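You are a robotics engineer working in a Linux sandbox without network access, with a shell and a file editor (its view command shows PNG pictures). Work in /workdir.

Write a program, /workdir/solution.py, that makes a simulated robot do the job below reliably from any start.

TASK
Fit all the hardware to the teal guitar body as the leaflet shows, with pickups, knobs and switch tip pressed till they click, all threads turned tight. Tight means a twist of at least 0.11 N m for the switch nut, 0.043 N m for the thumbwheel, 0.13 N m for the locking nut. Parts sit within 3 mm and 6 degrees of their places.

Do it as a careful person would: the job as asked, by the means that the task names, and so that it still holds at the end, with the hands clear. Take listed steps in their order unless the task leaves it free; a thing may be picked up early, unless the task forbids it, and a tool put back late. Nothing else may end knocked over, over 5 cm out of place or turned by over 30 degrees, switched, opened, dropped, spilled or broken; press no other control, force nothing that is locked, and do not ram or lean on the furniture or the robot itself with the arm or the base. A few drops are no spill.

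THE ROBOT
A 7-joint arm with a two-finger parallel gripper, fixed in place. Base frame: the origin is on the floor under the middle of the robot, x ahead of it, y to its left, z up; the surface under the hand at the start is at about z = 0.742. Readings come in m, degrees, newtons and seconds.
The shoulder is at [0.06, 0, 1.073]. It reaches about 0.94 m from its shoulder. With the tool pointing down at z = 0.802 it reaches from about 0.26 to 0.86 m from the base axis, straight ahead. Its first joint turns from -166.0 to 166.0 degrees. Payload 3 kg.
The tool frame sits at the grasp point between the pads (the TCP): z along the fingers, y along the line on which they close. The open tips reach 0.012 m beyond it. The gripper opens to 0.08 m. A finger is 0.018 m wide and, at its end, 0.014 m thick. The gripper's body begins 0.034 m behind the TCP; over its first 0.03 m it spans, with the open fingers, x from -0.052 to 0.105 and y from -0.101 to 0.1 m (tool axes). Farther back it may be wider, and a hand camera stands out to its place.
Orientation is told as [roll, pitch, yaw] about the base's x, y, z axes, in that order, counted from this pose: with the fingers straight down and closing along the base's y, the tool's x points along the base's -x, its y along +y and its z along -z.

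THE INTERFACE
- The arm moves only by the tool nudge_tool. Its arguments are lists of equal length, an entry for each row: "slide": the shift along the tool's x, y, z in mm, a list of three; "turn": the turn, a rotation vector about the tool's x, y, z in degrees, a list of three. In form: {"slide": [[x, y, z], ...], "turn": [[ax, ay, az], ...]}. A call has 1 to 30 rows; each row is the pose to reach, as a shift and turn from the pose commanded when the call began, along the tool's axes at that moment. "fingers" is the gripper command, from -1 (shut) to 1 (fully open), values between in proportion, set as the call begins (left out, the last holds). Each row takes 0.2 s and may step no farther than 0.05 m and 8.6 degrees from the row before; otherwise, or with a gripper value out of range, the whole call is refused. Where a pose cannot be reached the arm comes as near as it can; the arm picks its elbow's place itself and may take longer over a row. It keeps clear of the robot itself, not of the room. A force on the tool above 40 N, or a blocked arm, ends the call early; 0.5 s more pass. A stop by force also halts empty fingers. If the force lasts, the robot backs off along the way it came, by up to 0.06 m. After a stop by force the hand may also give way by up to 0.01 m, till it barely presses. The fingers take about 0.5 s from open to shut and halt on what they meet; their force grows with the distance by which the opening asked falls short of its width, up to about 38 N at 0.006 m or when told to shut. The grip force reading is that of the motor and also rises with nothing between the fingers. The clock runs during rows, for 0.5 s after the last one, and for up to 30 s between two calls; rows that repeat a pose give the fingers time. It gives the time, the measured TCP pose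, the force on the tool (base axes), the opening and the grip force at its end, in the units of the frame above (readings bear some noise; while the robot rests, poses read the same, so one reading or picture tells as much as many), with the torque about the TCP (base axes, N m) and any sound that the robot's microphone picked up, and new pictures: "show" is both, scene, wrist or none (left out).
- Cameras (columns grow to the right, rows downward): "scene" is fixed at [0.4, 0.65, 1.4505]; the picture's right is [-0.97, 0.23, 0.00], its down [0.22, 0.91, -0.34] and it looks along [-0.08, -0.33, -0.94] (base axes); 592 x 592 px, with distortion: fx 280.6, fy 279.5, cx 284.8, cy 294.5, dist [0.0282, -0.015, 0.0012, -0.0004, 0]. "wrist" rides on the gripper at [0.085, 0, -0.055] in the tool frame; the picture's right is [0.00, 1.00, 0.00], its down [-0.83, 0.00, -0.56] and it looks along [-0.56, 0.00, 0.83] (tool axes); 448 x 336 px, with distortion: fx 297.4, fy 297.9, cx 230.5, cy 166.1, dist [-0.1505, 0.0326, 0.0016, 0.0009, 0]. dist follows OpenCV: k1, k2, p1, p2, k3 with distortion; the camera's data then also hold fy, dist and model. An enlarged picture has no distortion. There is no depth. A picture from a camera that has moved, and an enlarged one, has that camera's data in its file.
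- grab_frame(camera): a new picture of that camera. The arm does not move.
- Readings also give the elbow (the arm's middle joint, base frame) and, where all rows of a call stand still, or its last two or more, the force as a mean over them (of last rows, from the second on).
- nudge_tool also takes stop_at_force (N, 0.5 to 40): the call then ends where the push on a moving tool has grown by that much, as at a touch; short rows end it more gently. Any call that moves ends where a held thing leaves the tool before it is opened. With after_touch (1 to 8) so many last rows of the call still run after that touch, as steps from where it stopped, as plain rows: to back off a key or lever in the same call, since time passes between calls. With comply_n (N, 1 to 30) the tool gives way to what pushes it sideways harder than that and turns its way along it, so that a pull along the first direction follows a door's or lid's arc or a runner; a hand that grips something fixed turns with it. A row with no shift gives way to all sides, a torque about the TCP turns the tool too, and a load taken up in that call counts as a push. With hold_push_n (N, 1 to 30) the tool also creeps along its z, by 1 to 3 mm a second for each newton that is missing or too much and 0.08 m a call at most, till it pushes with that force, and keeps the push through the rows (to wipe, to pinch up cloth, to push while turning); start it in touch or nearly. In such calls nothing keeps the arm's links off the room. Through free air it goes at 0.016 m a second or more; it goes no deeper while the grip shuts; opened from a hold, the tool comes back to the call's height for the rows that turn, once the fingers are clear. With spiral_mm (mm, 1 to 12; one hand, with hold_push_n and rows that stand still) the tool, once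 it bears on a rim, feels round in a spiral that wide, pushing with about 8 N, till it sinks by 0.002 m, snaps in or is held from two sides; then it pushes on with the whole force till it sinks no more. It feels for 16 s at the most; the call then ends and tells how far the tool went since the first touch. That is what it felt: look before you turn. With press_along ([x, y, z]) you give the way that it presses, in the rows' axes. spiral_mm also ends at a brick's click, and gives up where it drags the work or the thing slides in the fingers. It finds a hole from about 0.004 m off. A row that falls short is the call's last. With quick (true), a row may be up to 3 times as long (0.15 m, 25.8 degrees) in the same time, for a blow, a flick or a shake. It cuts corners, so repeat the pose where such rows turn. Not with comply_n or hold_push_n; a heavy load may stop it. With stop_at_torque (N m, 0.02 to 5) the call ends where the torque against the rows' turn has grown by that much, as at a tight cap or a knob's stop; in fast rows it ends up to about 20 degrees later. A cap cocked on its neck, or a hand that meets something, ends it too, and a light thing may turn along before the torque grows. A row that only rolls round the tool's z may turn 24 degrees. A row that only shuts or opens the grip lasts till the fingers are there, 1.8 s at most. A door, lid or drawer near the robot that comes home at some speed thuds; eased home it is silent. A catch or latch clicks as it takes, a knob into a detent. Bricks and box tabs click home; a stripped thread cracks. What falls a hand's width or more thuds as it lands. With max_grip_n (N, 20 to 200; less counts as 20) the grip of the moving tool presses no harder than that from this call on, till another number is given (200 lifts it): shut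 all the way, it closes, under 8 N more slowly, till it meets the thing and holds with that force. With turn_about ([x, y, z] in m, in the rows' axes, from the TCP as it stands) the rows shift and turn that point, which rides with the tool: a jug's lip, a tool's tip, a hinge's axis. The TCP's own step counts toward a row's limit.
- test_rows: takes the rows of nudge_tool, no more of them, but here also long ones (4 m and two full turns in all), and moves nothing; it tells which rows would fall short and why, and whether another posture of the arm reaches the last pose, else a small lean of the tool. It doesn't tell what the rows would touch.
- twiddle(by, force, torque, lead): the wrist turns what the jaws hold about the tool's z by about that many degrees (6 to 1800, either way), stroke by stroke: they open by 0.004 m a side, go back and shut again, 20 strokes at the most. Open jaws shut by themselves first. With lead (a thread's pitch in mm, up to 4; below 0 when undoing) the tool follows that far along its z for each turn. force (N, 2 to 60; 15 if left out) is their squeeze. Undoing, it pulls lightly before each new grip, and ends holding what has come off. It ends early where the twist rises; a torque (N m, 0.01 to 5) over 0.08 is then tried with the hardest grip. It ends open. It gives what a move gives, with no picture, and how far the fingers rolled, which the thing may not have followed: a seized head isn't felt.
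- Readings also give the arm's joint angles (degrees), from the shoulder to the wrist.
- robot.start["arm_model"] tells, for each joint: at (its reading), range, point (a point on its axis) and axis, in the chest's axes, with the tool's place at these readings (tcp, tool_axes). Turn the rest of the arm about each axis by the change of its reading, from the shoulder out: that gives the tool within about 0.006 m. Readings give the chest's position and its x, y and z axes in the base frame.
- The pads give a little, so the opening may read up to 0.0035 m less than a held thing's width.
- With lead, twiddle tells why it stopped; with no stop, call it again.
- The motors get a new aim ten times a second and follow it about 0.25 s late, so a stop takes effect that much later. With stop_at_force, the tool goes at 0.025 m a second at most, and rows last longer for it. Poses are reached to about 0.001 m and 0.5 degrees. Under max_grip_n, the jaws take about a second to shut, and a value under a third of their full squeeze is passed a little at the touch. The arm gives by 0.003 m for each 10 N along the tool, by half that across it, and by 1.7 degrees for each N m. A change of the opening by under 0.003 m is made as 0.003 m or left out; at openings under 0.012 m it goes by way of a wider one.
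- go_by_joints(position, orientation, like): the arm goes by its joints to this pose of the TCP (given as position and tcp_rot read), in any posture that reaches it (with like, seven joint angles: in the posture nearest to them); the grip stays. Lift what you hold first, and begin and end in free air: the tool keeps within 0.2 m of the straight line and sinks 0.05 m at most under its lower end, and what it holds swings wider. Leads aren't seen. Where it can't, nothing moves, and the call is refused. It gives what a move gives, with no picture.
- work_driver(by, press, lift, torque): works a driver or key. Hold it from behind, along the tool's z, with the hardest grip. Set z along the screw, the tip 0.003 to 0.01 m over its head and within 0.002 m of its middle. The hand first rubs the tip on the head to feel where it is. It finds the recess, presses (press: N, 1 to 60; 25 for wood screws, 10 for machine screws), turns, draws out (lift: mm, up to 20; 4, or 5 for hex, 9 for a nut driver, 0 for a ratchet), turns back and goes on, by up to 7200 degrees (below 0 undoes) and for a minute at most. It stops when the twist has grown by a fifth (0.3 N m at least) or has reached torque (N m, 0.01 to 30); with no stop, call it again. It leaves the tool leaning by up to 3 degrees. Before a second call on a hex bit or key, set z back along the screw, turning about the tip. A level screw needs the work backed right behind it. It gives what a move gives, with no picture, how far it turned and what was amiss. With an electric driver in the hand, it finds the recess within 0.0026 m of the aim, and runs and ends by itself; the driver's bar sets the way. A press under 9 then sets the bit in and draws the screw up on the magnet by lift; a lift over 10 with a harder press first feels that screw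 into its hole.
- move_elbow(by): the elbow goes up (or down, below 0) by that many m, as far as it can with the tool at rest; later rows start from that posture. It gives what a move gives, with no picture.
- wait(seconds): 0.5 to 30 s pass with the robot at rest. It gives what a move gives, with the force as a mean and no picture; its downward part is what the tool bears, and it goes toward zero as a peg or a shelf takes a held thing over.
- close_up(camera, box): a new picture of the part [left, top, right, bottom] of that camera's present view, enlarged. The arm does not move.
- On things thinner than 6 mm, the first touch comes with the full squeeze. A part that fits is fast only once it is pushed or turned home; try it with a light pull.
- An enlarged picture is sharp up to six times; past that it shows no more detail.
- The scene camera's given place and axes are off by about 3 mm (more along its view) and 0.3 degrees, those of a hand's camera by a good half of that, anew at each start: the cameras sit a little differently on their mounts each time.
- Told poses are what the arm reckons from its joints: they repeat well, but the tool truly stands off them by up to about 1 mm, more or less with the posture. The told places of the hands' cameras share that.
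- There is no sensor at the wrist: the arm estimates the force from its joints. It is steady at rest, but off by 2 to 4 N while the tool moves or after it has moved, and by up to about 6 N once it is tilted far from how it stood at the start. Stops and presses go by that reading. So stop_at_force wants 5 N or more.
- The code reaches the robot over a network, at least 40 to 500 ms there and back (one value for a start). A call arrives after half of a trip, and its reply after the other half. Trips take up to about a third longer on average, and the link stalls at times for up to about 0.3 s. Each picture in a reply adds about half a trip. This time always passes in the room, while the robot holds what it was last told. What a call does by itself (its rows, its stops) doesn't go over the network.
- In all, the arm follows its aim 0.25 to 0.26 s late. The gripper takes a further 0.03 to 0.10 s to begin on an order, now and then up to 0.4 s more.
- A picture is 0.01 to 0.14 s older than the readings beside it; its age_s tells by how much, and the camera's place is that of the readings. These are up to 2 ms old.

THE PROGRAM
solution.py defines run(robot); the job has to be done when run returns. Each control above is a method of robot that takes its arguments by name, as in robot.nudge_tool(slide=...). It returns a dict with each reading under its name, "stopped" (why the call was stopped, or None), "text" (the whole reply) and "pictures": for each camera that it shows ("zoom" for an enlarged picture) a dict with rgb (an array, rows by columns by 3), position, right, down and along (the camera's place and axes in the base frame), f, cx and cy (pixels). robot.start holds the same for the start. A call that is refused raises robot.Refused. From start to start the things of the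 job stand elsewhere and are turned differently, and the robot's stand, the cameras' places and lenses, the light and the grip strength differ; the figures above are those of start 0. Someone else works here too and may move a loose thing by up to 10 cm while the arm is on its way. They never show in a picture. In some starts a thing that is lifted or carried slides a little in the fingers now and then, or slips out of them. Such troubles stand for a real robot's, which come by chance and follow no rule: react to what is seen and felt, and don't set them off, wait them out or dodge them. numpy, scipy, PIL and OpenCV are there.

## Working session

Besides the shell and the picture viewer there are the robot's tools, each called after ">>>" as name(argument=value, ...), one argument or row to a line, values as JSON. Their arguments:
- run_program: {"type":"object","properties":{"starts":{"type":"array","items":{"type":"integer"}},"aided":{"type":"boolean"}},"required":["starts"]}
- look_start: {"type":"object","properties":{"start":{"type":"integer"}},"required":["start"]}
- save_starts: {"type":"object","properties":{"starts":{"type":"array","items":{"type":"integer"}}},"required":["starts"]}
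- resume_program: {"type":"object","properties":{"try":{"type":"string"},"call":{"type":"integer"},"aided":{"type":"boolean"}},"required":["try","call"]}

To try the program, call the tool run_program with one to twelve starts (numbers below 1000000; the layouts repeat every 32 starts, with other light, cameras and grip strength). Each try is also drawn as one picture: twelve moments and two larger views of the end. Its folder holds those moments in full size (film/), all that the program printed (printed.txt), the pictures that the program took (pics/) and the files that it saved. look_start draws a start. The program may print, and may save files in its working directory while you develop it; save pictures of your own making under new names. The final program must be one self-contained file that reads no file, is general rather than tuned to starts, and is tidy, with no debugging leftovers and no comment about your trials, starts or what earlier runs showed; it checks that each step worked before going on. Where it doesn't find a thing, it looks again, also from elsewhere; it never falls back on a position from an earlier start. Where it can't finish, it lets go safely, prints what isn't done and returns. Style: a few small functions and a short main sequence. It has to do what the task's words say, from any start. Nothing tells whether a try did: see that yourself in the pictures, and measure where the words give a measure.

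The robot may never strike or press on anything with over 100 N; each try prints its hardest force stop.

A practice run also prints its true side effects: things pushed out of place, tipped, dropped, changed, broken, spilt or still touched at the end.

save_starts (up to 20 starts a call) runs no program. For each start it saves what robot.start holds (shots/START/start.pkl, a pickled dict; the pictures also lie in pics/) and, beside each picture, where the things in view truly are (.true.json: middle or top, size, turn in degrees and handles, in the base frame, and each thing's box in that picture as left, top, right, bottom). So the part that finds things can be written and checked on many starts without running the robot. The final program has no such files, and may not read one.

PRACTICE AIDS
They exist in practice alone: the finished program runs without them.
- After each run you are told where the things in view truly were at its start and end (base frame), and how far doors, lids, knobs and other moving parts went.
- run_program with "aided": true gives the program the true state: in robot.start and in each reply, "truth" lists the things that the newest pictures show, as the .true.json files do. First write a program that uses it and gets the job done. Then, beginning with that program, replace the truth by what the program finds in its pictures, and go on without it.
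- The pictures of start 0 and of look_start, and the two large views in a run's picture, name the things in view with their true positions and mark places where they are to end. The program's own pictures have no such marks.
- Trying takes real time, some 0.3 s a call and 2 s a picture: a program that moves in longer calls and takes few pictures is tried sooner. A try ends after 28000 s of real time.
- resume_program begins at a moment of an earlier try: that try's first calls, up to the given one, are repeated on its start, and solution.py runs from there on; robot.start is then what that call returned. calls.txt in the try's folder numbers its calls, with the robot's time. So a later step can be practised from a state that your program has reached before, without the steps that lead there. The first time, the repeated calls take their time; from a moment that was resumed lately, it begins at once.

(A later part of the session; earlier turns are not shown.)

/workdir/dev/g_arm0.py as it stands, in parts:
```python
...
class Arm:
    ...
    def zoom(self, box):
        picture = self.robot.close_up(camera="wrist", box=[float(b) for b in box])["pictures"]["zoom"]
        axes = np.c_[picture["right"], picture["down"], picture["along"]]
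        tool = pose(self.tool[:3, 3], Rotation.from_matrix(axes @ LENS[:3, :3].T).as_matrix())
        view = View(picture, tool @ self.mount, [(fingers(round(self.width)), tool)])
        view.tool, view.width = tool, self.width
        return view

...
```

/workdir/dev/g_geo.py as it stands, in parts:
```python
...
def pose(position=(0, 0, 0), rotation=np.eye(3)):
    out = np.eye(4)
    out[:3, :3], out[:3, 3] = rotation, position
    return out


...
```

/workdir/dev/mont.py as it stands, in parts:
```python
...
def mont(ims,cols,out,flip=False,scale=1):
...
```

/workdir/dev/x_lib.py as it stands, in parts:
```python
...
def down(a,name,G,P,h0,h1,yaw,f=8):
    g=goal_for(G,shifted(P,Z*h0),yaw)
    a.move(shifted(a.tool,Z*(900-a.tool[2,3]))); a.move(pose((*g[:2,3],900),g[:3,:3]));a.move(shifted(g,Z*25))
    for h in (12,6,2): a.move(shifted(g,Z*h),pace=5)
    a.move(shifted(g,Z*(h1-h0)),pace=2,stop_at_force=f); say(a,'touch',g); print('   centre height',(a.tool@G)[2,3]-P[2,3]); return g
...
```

>>> run_program(
  starts=[32,1,2,5,7,12,14,21,25,27,28,30],
)

```text
start 32: the program ran to its end; ended at 133 s after 77 calls; force stops 0; side effects: none; picture: runs/015_start32/film.png
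truly, at the start (base frame, m): small pickup ring middle [0.097, 0.592, 0.757], turned 45.0 degrees; large pickup ring middle [0.145, 0.64, 0.757], turned 45.0 degrees; switch washer middle [0.028, 0.588, 0.756], turned -45.0 degrees; bridge middle [0.706, 0.36, 0.751], turned -19.0 degrees; tailpiece middle [0.687, 0.257, 0.755], turned -135.0 degrees; spacer middle [0.47, 0.095, 0.745], turned 143.0 degrees; spacer middle [0.711, 0.288, 0.753], turned 55.0 degrees; neck pickup middle [0.189, 0.792, 0.76], turned 95.0 degrees; bridge pickup middle [0.194, 0.689, 0.761], turned 45.0 degrees; switch nut middle [0.065, 0.552, 0.758], turned -45.0 degrees; switch tip middle [0.015, 0.647, 0.745], turned 134.0 degrees; thumbwheel middle [0.554, 0.297, 0.758], turned -45.0 degrees; locking nut middle [0.578, 0.223, 0.755], turned -2.0 degrees; thumbwheel middle [0.519, 0.262, 0.758], turned -45.0 degrees; locking nut middle [0.554, 0.131, 0.755], turned 61.0 degrees; volume knob middle [0.512, 0.15, 0.755], turned 38.0 degrees
truly, at the end (base frame, m): small pickup ring middle [0.097, 0.592, 0.757], turned 45.0 degrees; large pickup ring middle [0.145, 0.64, 0.757], turned 45.0 degrees; switch washer middle [0.028, 0.588, 0.756], turned -45.0 degrees; bridge middle [0.706, 0.36, 0.751], turned -19.0 degrees; tailpiece middle [0.687, 0.257, 0.755], turned -135.0 degrees; neck pickup middle [0.189, 0.792, 0.76], turned 95.0 degrees; bridge pickup middle [0.194, 0.689, 0.761], turned 45.0 degrees; switch nut middle [0.065, 0.552, 0.758], turned -45.0 degrees; switch tip middle [0.193, 0.486, 0.789], turned -142.0 degrees; thumbwheel middle [0.554, 0.297, 0.758], turned -45.0 degrees; locking nut middle [0.578, 0.223, 0.755], turned -2.0 degrees; locking nut middle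 [0.554, 0.131, 0.755], turned 61.0 degrees; volume knob middle [0.53, 0.394, 0.794], turned 38.0 degrees; tone knob middle [0.455, 0.172, 0.755], turned -45.0 degrees; volume knob middle [0.435, 0.115, 0.747], turned 21.0 degrees; tone knob middle [0.594, 0.174, 0.755], turned 136.0 degrees
0.76 True 0.89 [358.87 443.03 783.2 ] -45.0
pot [529.99 393.42 782.56] 0.63
knob [512.37 149.2  754.5 ] 0.59
 short [ 0.53 -0.2   0.5 ]
 hand [ 0.7  -0.02 10.57] [ 0.06  0.17 -0.73] 0.65 23.9
  above 22.98 [] 
  touch 10.88 [] stopped in row 9: the force on the tool 
  push12 [-4.9, -3.8, 13.5] 10.77 [] 
  push22 [-7.8, -6.4, 21.8] 10.77 [] 
  push30 [-8.5, -8.6, 30.6] 10.17 [] 
  pull 10.27 [] 
 hand [ 1.03 -0.02  9.9 ] [-0.08  0.5   0.09] 0.58 23.8
tip [ 15.45 646.65 744.34] 0.51
 short [0.   0.39 1.3 ]
 hand [ 2.3  -0.02 11.21] [-0.07  0.41 -0.22] 0.52 9.4
axis [0.21 0.21 0.95]
 set [-0.25  0.85 -0.12] [-49.9, 72.0, 64.3, 158.1, -162.9, 53.5, 93.7]
lever [205.72 471.69 782.63] 0.4
tip [334.58 321.68 792.  ] 0.64
 short [-0.38  0.12  0.2 ]
 hand [ 0.44 -0.04 10.98] [ 0.07 -0.09  0.39] 0.71 9.4
  above 34.49 [] 
  touch 33.39 [] stopped in row 3: the force on the tool 
  push12 [1.0, -3.1, 11.0] 33.39 [] 
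  push22 [0.6, -6.0, 21.5] 33.39 [] 
  push30 [0.9, -8.0, 29.5] 33.29 [] 
  pull 35.49 [] 
 hand [ 0.5  -0.04 11.02] [-0.02  1.58  0.72] 0.68 9.4

start 1: the program ran to its end; ended at 82 s after 88 calls; force stops 0; side effects: none; picture: runs/015_start1/film.png
truly, at the start (base frame, m): small pickup ring middle [0.133, 0.583, 0.757], turned 44.0 degrees; large pickup ring middle [0.182, 0.63, 0.757], turned 44.0 degrees; switch washer middle [0.064, 0.581, 0.756], turned -46.0 degrees; bridge middle [0.552, 0.026, 0.746], turned -157.0 degrees; tailpiece middle [0.622, 0.226, 0.762], turned 45.0 degrees; spacer middle [0.72, 0.31, 0.745], turned 83.0 degrees; spacer middle [0.677, 0.169, 0.745], turned -117.0 degrees; neck pickup middle [0.338, 0.739, 0.758], turned -13.0 degrees; bridge pickup middle [0.232, 0.679, 0.761], turned 44.0 degrees; switch nut middle [0.1, 0.543, 0.758], turned -46.0 degrees; switch tip middle [0.137, 0.704, 0.748], turned 156.0 degrees; thumbwheel middle [0.554, 0.226, 0.758], turned -45.0 degrees; locking nut middle [0.753, 0.341, 0.747], turned 138.0 degrees; thumbwheel middle [0.519, 0.191, 0.758], turned -45.0 degrees; locking nut middle [0.621, 0.133, 0.755], turned -128.0 degrees; volume knob middle [0.52, 0.125, 0.755], turned 114.0 degrees
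truly, at the end (base frame, m): small pickup ring middle [0.133, 0.583, 0.757], turned 44.0 degrees; large pickup ring middle [0.182, 0.63, 0.757], turned 44.0 degrees; switch washer middle [0.064, 0.581, 0.756], turned -46.0 degrees; neck pickup middle [0.338, 0.739, 0.758], turned -13.0 degrees; bridge pickup middle [0.232, 0.679, 0.761], turned 44.0 degrees; switch nut middle [0.1, 0.543, 0.758], turned -46.0 degrees; switch tip middle [0.137, 0.704, 0.748], turned 156.0 degrees; parts board middle [0.19, 0.638, 0.749], turned -46.0 degrees; power valve middle [0.075, 0.755, 0.793], turned -45.0 degrees; scrap tray middle [-0.055, 0.673, 0.756], turned -45.0 degrees; power valve middle [0.027, 0.803, 0.793], turned -45.0 degrees; valve holder middle [0.051, 0.779, 0.752], turned -45.0 degrees; guitar body middle [0.36, 0.373, 0.777], turned -45.0 degrees
0.74 False 0.66 [359.29 372.32 781.31] -45.1
[140.9, -9.9, -54.8, 135.8, -14.4, 33.4, -169.7]

start 2: the program ran to its end; ended at 96 s after 88 calls; force stops 0; side effects: none; picture: runs/015_start2/film.png
truly, at the start (base frame, m): small pickup ring middle [0.168, 0.521, 0.757], turned 45.0 degrees; large pickup ring middle [0.216, 0.569, 0.757], turned 45.0 degrees; switch washer middle [0.099, 0.518, 0.756], turned -45.0 degrees; bridge middle [0.698, 0.14, 0.756], turned -144.0 degrees; tailpiece middle [0.795, 0.281, 0.747], turned -138.0 degrees; spacer middle [0.641, 0.169, 0.753], turned 102.0 degrees; spacer middle [0.705, 0.156, 0.753], turned -100.0 degrees; neck pickup middle [0.257, 0.689, 0.761], turned 74.0 degrees; bridge pickup middle [0.355, 0.767, 0.753], turned 25.0 degrees; switch nut middle [0.136, 0.481, 0.758], turned -45.0 degrees; switch tip middle [0.035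, 0.535, 0.745], turned -63.0 degrees; thumbwheel middle [0.625, 0.226, 0.758], turned -45.0 degrees; locking nut middle [0.633, 0.052, 0.749], turned 50.0 degrees; thumbwheel middle [0.59, 0.191, 0.758], turned -45.0 degrees; locking nut middle [0.783, 0.196, 0.748], turned 46.0 degrees; volume knob middle [0.489, 0.065, 0.747], turned -145.0 degrees
truly, at the end (base frame, m): small pickup ring middle [0.168, 0.521, 0.757], turned 45.0 degrees; large pickup ring middle [0.216, 0.569, 0.757], turned 45.0 degrees; switch washer middle [0.099, 0.518, 0.756], turned -45.0 degrees; tailpiece middle [0.795, 0.281, 0.747], turned -138.0 degrees; neck pickup middle [0.257, 0.689, 0.761], turned 74.0 degrees; bridge pickup middle [0.355, 0.767, 0.753], turned 25.0 degrees; switch nut middle [0.136, 0.481, 0.758], turned -45.0 degrees; switch tip middle [0.035, 0.535, 0.745], turned -63.0 degrees; parts board middle [0.224, 0.578, 0.749], turned -45.0 degrees; power valve middle [0.146, 0.755, 0.793], turned -45.0 degrees; scrap tray middle [0.016, 0.673, 0.756], turned -45.0 degrees; power valve middle [0.098, 0.803, 0.793], turned -45.0 degrees; valve holder middle [0.122, 0.779, 0.752], turned -45.0 degrees; guitar body middle [0.43, 0.373, 0.777], turned -45.0 degrees
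0.71 False 0.73 [428.82 371.8  781.44] -45.0
[104.4, -5.0, -25.6, 134.4, -3.8, 33.0, -177.1]

start 5: the program ran to its end; ended at 91 s after 88 calls; force stops 0; side effects: none; picture: runs/015_start5/film.png
truly, at the start (base frame, m): small pickup ring middle [0.097, 0.521, 0.757], turned 45.0 degrees; large pickup ring middle [0.145, 0.569, 0.757], turned 45.0 degrees; bridge middle [0.719, 0.25, 0.752], turned 166.0 degrees; tailpiece middle [0.637, 0.196, 0.762], turned 28.0 degrees; spacer middle [0.8, 0.329, 0.745], turned -81.0 degrees; neck pickup middle [0.231, 0.778, 0.753], turned 96.0 degrees; bridge pickup middle [0.308, 0.748, 0.753], turned 120.0 degrees; switch tip middle [0.327, 0.693, 0.745], turned 126.0 degrees; locking nut middle [0.548, 0.146, 0.755], turned 129.0 degrees; thumbwheel middle [0.519, 0.191, 0.758], turned -45.0 degrees; locking nut middle [0.587, 0.123, 0.755], turned -45.0 degrees; volume knob middle [0.494, 0.141, 0.755], turned -45.0 degrees; tone knob middle [0.474, 0.089, 0.755], turned 56.0 degrees; volume knob middle [0.409, 0.079, 0.747], turned -134.0 degrees; tone knob middle [0.521, 0.017, 0.753], turned 52.0 degrees; guitar body middle [0.36, 0.373, 0.777], turned -45.0 degrees
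truly, at the end (base frame, m): small pickup ring middle [0.097, 0.521, 0.757], turned 45.0 degrees; large pickup ring middle [0.145, 0.569, 0.757], turned 45.0 degrees; switch washer middle [0.028, 0.518, 0.756], turned -45.0 degrees; bridge middle [0.719, 0.25, 0.752], turned 166.0 degrees; tailpiece middle [0.637, 0.196, 0.762], turned 28.0 degrees; neck pickup middle [0.231, 0.778, 0.753], turned 96.0 degrees; bridge pickup middle [0.308, 0.748, 0.753], turned 120.0 degrees; switch nut middle [0.065, 0.481, 0.758], turned -45.0 degrees; switch tip middle [0.327, 0.693, 0.745], turned 126.0 degrees; locking nut middle [0.548, 0.146, 0.755], turned 129.0 degrees; locking nut middle [0.587, 0.123, 0.755], turned -45.0 degrees; volume knob middle [0.494, 0.141, 0.755], turned -45.0 degrees; tone knob middle [0.474, 0.089, 0.755], turned 56.0 degrees; volume knob middle [0.409, 0.079, 0.747], turned -134.0 degrees; tone knob middle [0.521, 0.017, 0.753], turned 52.0 degrees; parts board middle [0.153, 0.578, 0.749], turned -45.0 degrees
0.72 True 0.82 [359.72 372.15 783.2 ] -45.0
[141.9, -10.4, -55.6, 135.4, -15.3, 34.3, -169.0]

start 7: the program ran to its end; ended at 101 s after 88 calls; force stops 0; side effects: none; picture: runs/015_start7/film.png
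truly, at the start (base frame, m): small pickup ring middle [0.132, 0.592, 0.757], turned 46.0 degrees; large pickup ring middle [0.18, 0.641, 0.757], turned 46.0 degrees; switch washer middle [0.064, 0.588, 0.756], turned -44.0 degrees; bridge middle [0.755, 0.33, 0.754], turned 10.0 degrees; tailpiece middle [0.693, 0.297, 0.762], turned 45.0 degrees; spacer middle [0.484, 0.126, 0.745], turned -159.0 degrees; spacer middle [0.694, 0.182, 0.745], turned -65.0 degrees; neck pickup middle [0.347, 0.813, 0.753], turned -43.0 degrees; bridge pickup middle [0.265, 0.676, 0.761], turned -11.0 degrees; switch nut middle [0.101, 0.552, 0.758], turned -44.0 degrees; switch tip middle [0.367, 0.771, 0.745], turned -34.0 degrees; thumbwheel middle [0.625, 0.297, 0.758], turned -45.0 degrees; locking nut middle [0.654, 0.276, 0.755], turned 116.0 degrees; thumbwheel middle [0.59, 0.262, 0.758], turned -45.0 degrees; locking nut middle [0.653, 0.139, 0.749], turned -138.0 degrees; volume knob middle [0.64, 0.214, 0.755], turned -40.0 degrees
truly, at the end (base frame, m): small pickup ring middle [0.132, 0.592, 0.757], turned 46.0 degrees; large pickup ring middle [0.18, 0.641, 0.757], turned 46.0 degrees; switch washer middle [0.064, 0.588, 0.756], turned -44.0 degrees; bridge middle [0.755, 0.33, 0.754], turned 10.0 degrees; tailpiece middle [0.693, 0.297, 0.762], turned 45.0 degrees; neck pickup middle [0.347, 0.813, 0.753], turned -43.0 degrees; bridge pickup middle [0.265, 0.676, 0.761], turned -11.0 degrees; switch nut middle [0.101, 0.552, 0.758], turned -44.0 degrees; switch tip middle [0.367, 0.771, 0.745], turned -34.0 degrees; thumbwheel middle [0.625, 0.297, 0.758], turned -45.0 degrees; locking nut middle [0.654, 0.276, 0.755], turned 116.0 degrees; thumbwheel middle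 [0.59, 0.262, 0.758], turned -45.0 degrees; locking nut middle [0.653, 0.139, 0.749], turned -138.0 degrees; volume knob middle [0.64, 0.214, 0.755], turned -40.0 degrees; tone knob middle [0.589, 0.082, 0.752], turned 152.0 degrees; volume knob middle [0.585, 0.19, 0.755], turned 8.0 degrees
0.77 True 0.89 [429.83 442.71 784.01] -45.0
[88.1, 6.6, -8.4, 120.3, 1.2, 35.9, -180.6]

start 12: the program ran to its end; ended at 65 s after 88 calls; force stops 0; side effects: none; picture: runs/015_start12/film.png
truly, at the start (base frame, m): small pickup ring middle [0.051, 0.622, 0.757], turned 47.0 degrees; large pickup ring middle [0.097, 0.671, 0.757], turned 47.0 degrees; switch washer middle [-0.018, 0.616, 0.756], turned -43.0 degrees; bridge middle [0.609, 0.359, 0.754], turned -82.0 degrees; tailpiece middle [0.702, 0.435, 0.747], turned 93.0 degrees; neck pickup middle [0.189, 0.769, 0.761], turned 47.0 degrees; bridge pickup middle [0.284, 0.83, 0.753], turned 120.0 degrees; switch nut middle [0.02, 0.581, 0.758], turned -43.0 degrees; switch tip middle [0.15, 0.717, 0.753], turned -178.0 degrees; thumbwheel middle [0.519, 0.332, 0.758], turned -45.0 degrees; locking nut middle [0.587, 0.264, 0.755], turned -45.0 degrees; thumbwheel middle [0.484, 0.297, 0.758], turned -45.0 degrees; locking nut middle [0.494, 0.245, 0.755], turned 44.0 degrees; volume knob middle [0.452, 0.095, 0.747], turned 145.0 degrees; tone knob middle [0.388, 0.163, 0.747], turned -24.0 degrees; volume knob middle [0.486, 0.153, 0.755], turned -100.0 degrees
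truly, at the end (base frame, m): small pickup ring middle [0.051, 0.622, 0.757], turned 47.0 degrees; large pickup ring middle [0.097, 0.671, 0.757], turned 47.0 degrees; switch washer middle [-0.018, 0.616, 0.756], turned -43.0 degrees; bridge middle [0.609, 0.359, 0.754], turned -82.0 degrees; tailpiece middle [0.702, 0.435, 0.747], turned 93.0 degrees; neck pickup middle [0.189, 0.769, 0.761], turned 47.0 degrees; bridge pickup middle [0.284, 0.83, 0.753], turned 120.0 degrees; switch nut middle [0.02, 0.581, 0.758], turned -43.0 degrees; switch tip middle [0.15, 0.717, 0.753], turned -178.0 degrees; locking nut middle [0.587, 0.264, 0.755], turned -45.0 degrees; volume knob middle [0.452, 0.095, 0.747], turned 145.0 degrees; tone knob middle [0.388, 0.163, 0.747], turned -24.0 degrees; volume knob middle [0.486, 0.153, 0.755], turned -100.0 degrees; tone knob middle [0.429, 0.203, 0.755], turned -139.0 degrees; parts board middle [0.105, 0.68, 0.749], turned -43.0 degrees; power valve middle [0.04, 0.861, 0.793], turned -45.0 degrees
0.7 True 0.89 [324.56 478.43 784.1 ] -45.2
[116.4, 12.2, -27.7, 114.3, 8.9, 38.1, -185.8]

start 14: the program ran to its end; ended at 65 s after 88 calls; force stops 0; side effects: none; picture: runs/015_start14/film.png
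truly, at the start (base frame, m): small pickup ring middle [0.081, 0.611, 0.757], turned 49.0 degrees; large pickup ring middle [0.126, 0.662, 0.757], turned 49.0 degrees; bridge middle [0.704, 0.377, 0.746], turned 164.0 degrees; tailpiece middle [0.631, 0.259, 0.759], turned 50.0 degrees; spacer middle [0.615, 0.334, 0.753], turned 146.0 degrees; spacer middle [0.574, 0.206, 0.753], turned 24.0 degrees; neck pickup middle [0.127, 0.745, 0.761], turned -125.0 degrees; bridge pickup middle [0.287, 0.836, 0.753], turned -105.0 degrees; switch tip middle [0.12, 0.563, 0.753], turned -40.0 degrees; thumbwheel middle [0.554, 0.297, 0.758], turned -45.0 degrees; locking nut middle [0.732, 0.329, 0.747], turned -119.0 degrees; thumbwheel middle [0.519, 0.262, 0.758], turned -45.0 degrees; locking nut middle [0.614, 0.175, 0.75], turned 146.0 degrees; volume knob middle [0.474, 0.093, 0.752], turned 136.0 degrees; tone knob middle [0.413, 0.137, 0.747], turned 36.0 degrees; volume knob middle [0.564, 0.131, 0.753], turned 60.0 degrees
truly, at the end (base frame, m): small pickup ring middle [0.081, 0.611, 0.757], turned 49.0 degrees; large pickup ring middle [0.126, 0.662, 0.757], turned 49.0 degrees; switch washer middle [0.013, 0.602, 0.756], turned -41.0 degrees; bridge middle [0.704, 0.377, 0.746], turned 164.0 degrees; tailpiece middle [0.631, 0.259, 0.759], turned 50.0 degrees; neck pickup middle [0.127, 0.745, 0.761], turned -125.0 degrees; bridge pickup middle [0.287, 0.836, 0.753], turned -105.0 degrees; switch nut middle [0.052, 0.568, 0.758], turned -41.0 degrees; switch tip middle [0.12, 0.563, 0.753], turned -40.0 degrees; locking nut middle [0.732, 0.329, 0.747], turned -119.0 degrees; locking nut middle [0.614, 0.175, 0.75], turned 146.0 degrees; volume knob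 middle [0.474, 0.093, 0.752], turned 136.0 degrees; tone knob middle [0.413, 0.137, 0.747], turned 36.0 degrees; volume knob middle [0.564, 0.131, 0.753], turned 60.0 degrees; tone knob middle [0.507, 0.177, 0.755], turned -58.0 degrees; parts board middle [0.134, 0.671, 0.749], turned -41.0 degrees
0.71 True 0.8 [359.08 442.78 782.19] -45.1
[128.6, 7.2, -42.8, 122.0, 8.5, 35.7, -186.0]

start 21: the program ran to its end; ended at 82 s after 88 calls; force stops 0; side effects: none; picture: runs/015_start21/film.png
truly, at the start (base frame, m): small pickup ring middle [0.537, 0.4, 0.757], turned 0.0 degrees; large pickup ring middle [0.605, 0.4, 0.757], turned 0.0 degrees; switch washer middle [0.486, 0.446, 0.756], turned -90.0 degrees; bridge middle [0.828, -0.216, 0.746], turned 82.0 degrees; tailpiece middle [0.617, -0.269, 0.747], turned 86.0 degrees; spacer middle [0.855, -0.156, 0.745], turned -71.0 degrees; spacer middle [0.462, -0.262, 0.745], turned -37.0 degrees; neck pickup middle [0.68, 0.4, 0.761], turned 29.0 degrees; bridge pickup middle [0.843, 0.394, 0.753], turned 177.0 degrees; switch nut middle [0.486, 0.394, 0.758], turned -90.0 degrees; switch tip middle [0.647, 0.507, 0.745], turned -34.0 degrees; thumbwheel middle [0.652, -0.132, 0.758], turned -90.0 degrees; locking nut middle [0.515, -0.26, 0.747], turned 14.0 degrees; thumbwheel middle [0.602, -0.132, 0.758], turned -90.0 degrees; locking nut middle [0.571, -0.176, 0.755], turned 73.0 degrees; volume knob middle [0.633, -0.185, 0.755], turned 102.0 degrees
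truly, at the end (base frame, m): small pickup ring middle [0.537, 0.4, 0.757], turned 0.0 degrees; large pickup ring middle [0.605, 0.4, 0.757], turned 0.0 degrees; switch washer middle [0.486, 0.446, 0.756], turned -90.0 degrees; bridge middle [0.828, -0.216, 0.746], turned 82.0 degrees; tailpiece middle [0.617, -0.269, 0.747], turned 86.0 degrees; spacer middle [0.855, -0.156, 0.745], turned -71.0 degrees; spacer middle [0.462, -0.262, 0.745], turned -37.0 degrees; neck pickup middle [0.68, 0.4, 0.761], turned 29.0 degrees; bridge pickup middle [0.843, 0.394, 0.753], turned 177.0 degrees; switch nut middle [0.486, 0.394, 0.758], turned -90.0 degrees; switch tip middle [0.647, 0.507, 0.745], turned -34.0 degrees; thumbwheel middle [0.652, -0.132, 0.758], turned -90.0 degrees; locking nut middle [0.515, -0.26, 0.747], turned 14.0 degrees; thumbwheel middle [0.602, -0.132, 0.758], turned -90.0 degrees; locking nut middle [0.571, -0.176, 0.755], turned 73.0 degrees; volume knob middle [0.633, -0.185, 0.755], turned 102.0 degrees
0.69 True 0.77 [617.66 109.76 782.99] -89.9
[151.8, -81.2, -76.8, 109.3, -88.8, 86.9, -137.2]

start 25: the program ran to its end; ended at 76 s after 88 calls; force stops 0; side effects: none; picture: runs/015_start25/film.png
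truly, at the start (base frame, m): small pickup ring middle [0.238, 0.38, 0.757], turned 45.0 degrees; large pickup ring middle [0.286, 0.428, 0.757], turned 45.0 degrees; switch washer middle [0.17, 0.376, 0.756], turned -45.0 degrees; bridge middle [0.869, 0.169, 0.746], turned -67.0 degrees; tailpiece middle [0.764, 0.085, 0.762], turned 45.0 degrees; spacer middle [0.687, -0.083, 0.753], turned -134.0 degrees; spacer middle [0.834, 0.039, 0.745], turned -130.0 degrees; neck pickup middle [0.324, 0.608, 0.753], turned -69.0 degrees; bridge pickup middle [0.451, 0.651, 0.753], turned 95.0 degrees; switch nut middle [0.206, 0.339, 0.758], turned -45.0 degrees; switch tip middle [0.334, 0.479, 0.753], turned 148.0 degrees; thumbwheel middle [0.696, 0.085, 0.758], turned -45.0 degrees; locking nut middle [0.801, 0.139, 0.755], turned -149.0 degrees; thumbwheel middle [0.66, 0.049, 0.758], turned -45.0 degrees; locking nut middle [0.879, 0.105, 0.747], turned 63.0 degrees; volume knob middle [0.617, -0.132, 0.747], turned 166.0 degrees
truly, at the end (base frame, m): small pickup ring middle [0.238, 0.38, 0.757], turned 45.0 degrees; large pickup ring middle [0.286, 0.428, 0.757], turned 45.0 degrees; switch washer middle [0.17, 0.376, 0.756], turned -45.0 degrees; bridge middle [0.869, 0.169, 0.746], turned -67.0 degrees; tailpiece middle [0.764, 0.085, 0.762], turned 45.0 degrees; spacer middle [0.687, -0.083, 0.753], turned -134.0 degrees; spacer middle [0.834, 0.039, 0.745], turned -130.0 degrees; neck pickup middle [0.324, 0.608, 0.753], turned -69.0 degrees; bridge pickup middle [0.451, 0.651, 0.753], turned 95.0 degrees; switch nut middle [0.206, 0.339, 0.758], turned -45.0 degrees; switch tip middle [0.334, 0.479, 0.753], turned 148.0 degrees; thumbwheel middle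 [0.696, 0.085, 0.758], turned -45.0 degrees; locking nut middle [0.801, 0.139, 0.755], turned -149.0 degrees; thumbwheel middle [0.66, 0.049, 0.758], turned -45.0 degrees; locking nut middle [0.879, 0.105, 0.747], turned 63.0 degrees; volume knob middle [0.617, -0.132, 0.747], turned 166.0 degrees
0.68 True 0.81 [499.99 230.94 782.01] -45.1
[142.7, -49.0, -68.8, 137.8, -54.1, 64.0, -141.7]

start 27: the program ran to its end; ended at 81 s after 88 calls; force stops 0; side effects: none; picture: runs/015_start27/film.png
truly, at the start (base frame, m): small pickup ring middle [0.132, 0.556, 0.757], turned 45.0 degrees; large pickup ring middle [0.18, 0.605, 0.757], turned 45.0 degrees; switch washer middle [0.064, 0.553, 0.756], turned -45.0 degrees; bridge middle [0.728, 0.325, 0.752], turned 116.0 degrees; tailpiece middle [0.658, 0.262, 0.762], turned 45.0 degrees; spacer middle [0.578, 0.18, 0.753], turned 178.0 degrees; spacer middle [0.751, 0.415, 0.745], turned -27.0 degrees; neck pickup middle [0.349, 0.766, 0.753], turned 130.0 degrees; bridge pickup middle [0.167, 0.721, 0.758], turned -123.0 degrees; switch nut middle [0.1, 0.516, 0.758], turned -45.0 degrees; switch tip middle [0.041, 0.603, 0.745], turned 93.0 degrees; thumbwheel middle [0.59, 0.262, 0.758], turned -45.0 degrees; locking nut middle [0.677, 0.15, 0.749], turned 60.0 degrees; thumbwheel middle [0.554, 0.226, 0.758], turned -45.0 degrees; locking nut middle [0.477, 0.078, 0.747], turned -162.0 degrees; volume knob middle [0.53, 0.176, 0.755], turned -45.0 degrees
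truly, at the end (base frame, m): small pickup ring middle [0.132, 0.556, 0.757], turned 45.0 degrees; large pickup ring middle [0.18, 0.605, 0.757], turned 45.0 degrees; switch washer middle [0.064, 0.553, 0.756], turned -45.0 degrees; bridge middle [0.728, 0.325, 0.752], turned 116.0 degrees; tailpiece middle [0.658, 0.262, 0.762], turned 45.0 degrees; neck pickup middle [0.349, 0.766, 0.753], turned 130.0 degrees; bridge pickup middle [0.167, 0.721, 0.758], turned -123.0 degrees; switch nut middle [0.1, 0.516, 0.758], turned -45.0 degrees; switch tip middle [0.041, 0.603, 0.745], turned 93.0 degrees; thumbwheel middle [0.59, 0.262, 0.758], turned -45.0 degrees; locking nut middle [0.677, 0.15, 0.749], turned 60.0 degrees; volume knob middle [0.53, 0.176, 0.755], turned -45.0 degrees; tone knob middle [0.502, 0.129, 0.755], turned 15.0 degrees; volume knob middle [0.538, 0.062, 0.755], turned -69.0 degrees; tone knob middle [0.581, 0.094, 0.755], turned 129.0 degrees; parts board middle [0.189, 0.613, 0.749], turned -45.0 degrees
0.72 True 0.81 [394.84 407.83 782.75] -44.9
[123.4, 0.3, -40.8, 128.5, 1.0, 34.3, -180.8]

start 28: the program ran to its end; ended at 87 s after 88 calls; force stops 0; side effects: none; picture: runs/015_start28/film.png
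truly, at the start (base frame, m): small pickup ring middle [0.089, 0.522, 0.757], turned 47.0 degrees; large pickup ring middle [0.135, 0.572, 0.757], turned 47.0 degrees; switch washer middle [0.021, 0.515, 0.756], turned -43.0 degrees; bridge middle [0.73, 0.274, 0.746], turned -144.0 degrees; tailpiece middle [0.622, 0.226, 0.762], turned 45.0 degrees; spacer middle [0.677, 0.172, 0.748], turned 20.0 degrees; spacer middle [0.471, -0.001, 0.745], turned -21.0 degrees; neck pickup middle [0.298, 0.729, 0.753], turned -81.0 degrees; bridge pickup middle [0.218, 0.762, 0.757], turned 138.0 degrees; switch nut middle [0.059, 0.48, 0.758], turned -43.0 degrees; switch tip middle [0.154, 0.326, 0.745], turned -22.0 degrees; thumbwheel middle [0.554, 0.226, 0.758], turned -45.0 degrees; locking nut middle [0.566, 0.055, 0.747], turned -91.0 degrees; thumbwheel middle [0.519, 0.191, 0.758], turned -45.0 degrees; locking nut middle [0.619, 0.112, 0.747], turned 29.0 degrees; volume knob middle [0.494, 0.141, 0.755], turned -45.0 degrees
truly, at the end (base frame, m): small pickup ring middle [0.089, 0.522, 0.757], turned 47.0 degrees; large pickup ring middle [0.135, 0.572, 0.757], turned 47.0 degrees; switch washer middle [0.021, 0.515, 0.756], turned -43.0 degrees; bridge middle [0.73, 0.274, 0.746], turned -144.0 degrees; tailpiece middle [0.622, 0.226, 0.762], turned 45.0 degrees; neck pickup middle [0.298, 0.729, 0.753], turned -81.0 degrees; bridge pickup middle [0.218, 0.762, 0.757], turned 138.0 degrees; switch nut middle [0.059, 0.48, 0.758], turned -43.0 degrees; switch tip middle [0.154, 0.326, 0.745], turned -22.0 degrees; tone knob middle [0.598, 0.16, 0.755], turned 179.0 degrees; parts board middle [0.144, 0.581, 0.749], turned -43.0 degrees; power valve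 middle [0.075, 0.755, 0.793], turned -45.0 degrees; scrap tray middle [-0.055, 0.673, 0.756], turned -45.0 degrees; power valve middle [0.027, 0.803, 0.793], turned -45.0 degrees; valve holder middle [0.051, 0.779, 0.752], turned -45.0 degrees; guitar body middle [0.36, 0.373, 0.777], turned -45.0 degrees
0.75 True 0.84 [358.84 371.13 782.12] -45.1
[118.5, -7.1, -32.4, 136.1, -6.9, 33.1, -175.2]

start 30: the program ran to its end; ended at 63 s after 88 calls; force stops 0; side effects: none; picture: runs/015_start30/film.png
truly, at the start (base frame, m): small pickup ring middle [0.026, 0.592, 0.757], turned 45.0 degrees; large pickup ring middle [0.074, 0.64, 0.757], turned 45.0 degrees; switch washer middle [-0.042, 0.588, 0.756], turned -45.0 degrees; bridge middle [0.666, 0.284, 0.746], turned 152.0 degrees; tailpiece middle [0.581, 0.199, 0.753], turned 10.0 degrees; neck pickup middle [0.094, 0.802, 0.757], turned -129.0 degrees; bridge pickup middle [0.227, 0.806, 0.753], turned 35.0 degrees; locking nut middle [0.511, 0.252, 0.755], turned -102.0 degrees; locking nut middle [0.47, 0.194, 0.755], turned -24.0 degrees; volume knob middle [0.506, 0.165, 0.755], turned 96.0 degrees; tone knob middle [0.432, 0.165, 0.755], turned -177.0 degrees; volume knob middle [0.431, 0.095, 0.755], turned -99.0 degrees; tone knob middle [0.48, 0.119, 0.753], turned -67.0 degrees; parts board middle [0.083, 0.648, 0.749], turned -45.0 degrees; guitar body middle [0.289, 0.444, 0.777], turned -45.0 degrees; leaflet middle [0.462, 0.618, 0.882], turned -45.0 degrees
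truly, at the end (base frame, m): small pickup ring middle [0.026, 0.592, 0.757], turned 45.0 degrees; large pickup ring middle [0.074, 0.64, 0.757], turned 45.0 degrees; switch washer middle [-0.042, 0.588, 0.756], turned -45.0 degrees; bridge middle [0.666, 0.284, 0.746], turned 152.0 degrees; tailpiece middle [0.581, 0.199, 0.753], turned 10.0 degrees; neck pickup middle [0.094, 0.802, 0.757], turned -129.0 degrees; bridge pickup middle [0.227, 0.806, 0.753], turned 35.0 degrees; switch nut middle [-0.006, 0.552, 0.758], turned -45.0 degrees; switch tip middle [-0.068, 0.634, 0.745], turned -27.0 degrees; locking nut middle [0.511, 0.252, 0.755], turned -102.0 degrees; locking nut middle [0.47, 0.194, 0.755], turned -24.0 degrees; volume knob middle [0.506, 0.165, 0.755], turned 96.0 degrees; tone knob middle [0.432, 0.165, 0.755], turned -177.0 degrees; volume knob middle [0.431, 0.095, 0.755], turned -99.0 degrees; tone knob middle [0.48, 0.119, 0.753], turned -67.0 degrees; parts board middle [0.083, 0.648, 0.749], turned -45.0 degrees
0.71 True 0.88 [288.93 442.12 783.34] -45.0
[123.7, 6.1, -31.0, 121.9, 5.1, 36.1, -183.5]
```

```bash
cd /workdir; for r in runs/015*; do stat -c '%y' $r/solution.py $r/printed.txt | cut -c12-19 | tr '\n' ' '; echo -n '| '; done
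```

```text
03:59:36 04:01:57 | 04:00:11 04:02:10 | 03:59:36 04:01:43 | 03:59:35 04:02:05 | 03:59:02 04:01:21 | 04:00:11 04:02:16 | 03:59:35 04:01:57 | 03:59:01 04:01:29 | 03:59:02 04:01:13 | 03:59:01 04:02:21 | 04:00:11 04:02:27 | 04:00:11 04:02:36 | 
```

```bash
cd /workdir
ls runs/015_start1/pics | head -8; python3 - <<'E'
import sys,glob,cv2; sys.path.insert(0,'dev'); from mont import mont
ims=[]
for s in (1,2,25): ims+=[cv2.imread(f) for f in sorted(glob.glob(f'runs/015_start{s}/pics/*zoom.png'))[:4]]
mont(ims,4,'v/a.png',scale=.7)
E
```

```text
000_scene.json
000_scene.png
000_wrist.json
000_wrist.png
003_zoom.json
003_zoom.png
004_zoom.json
004_zoom.png
```

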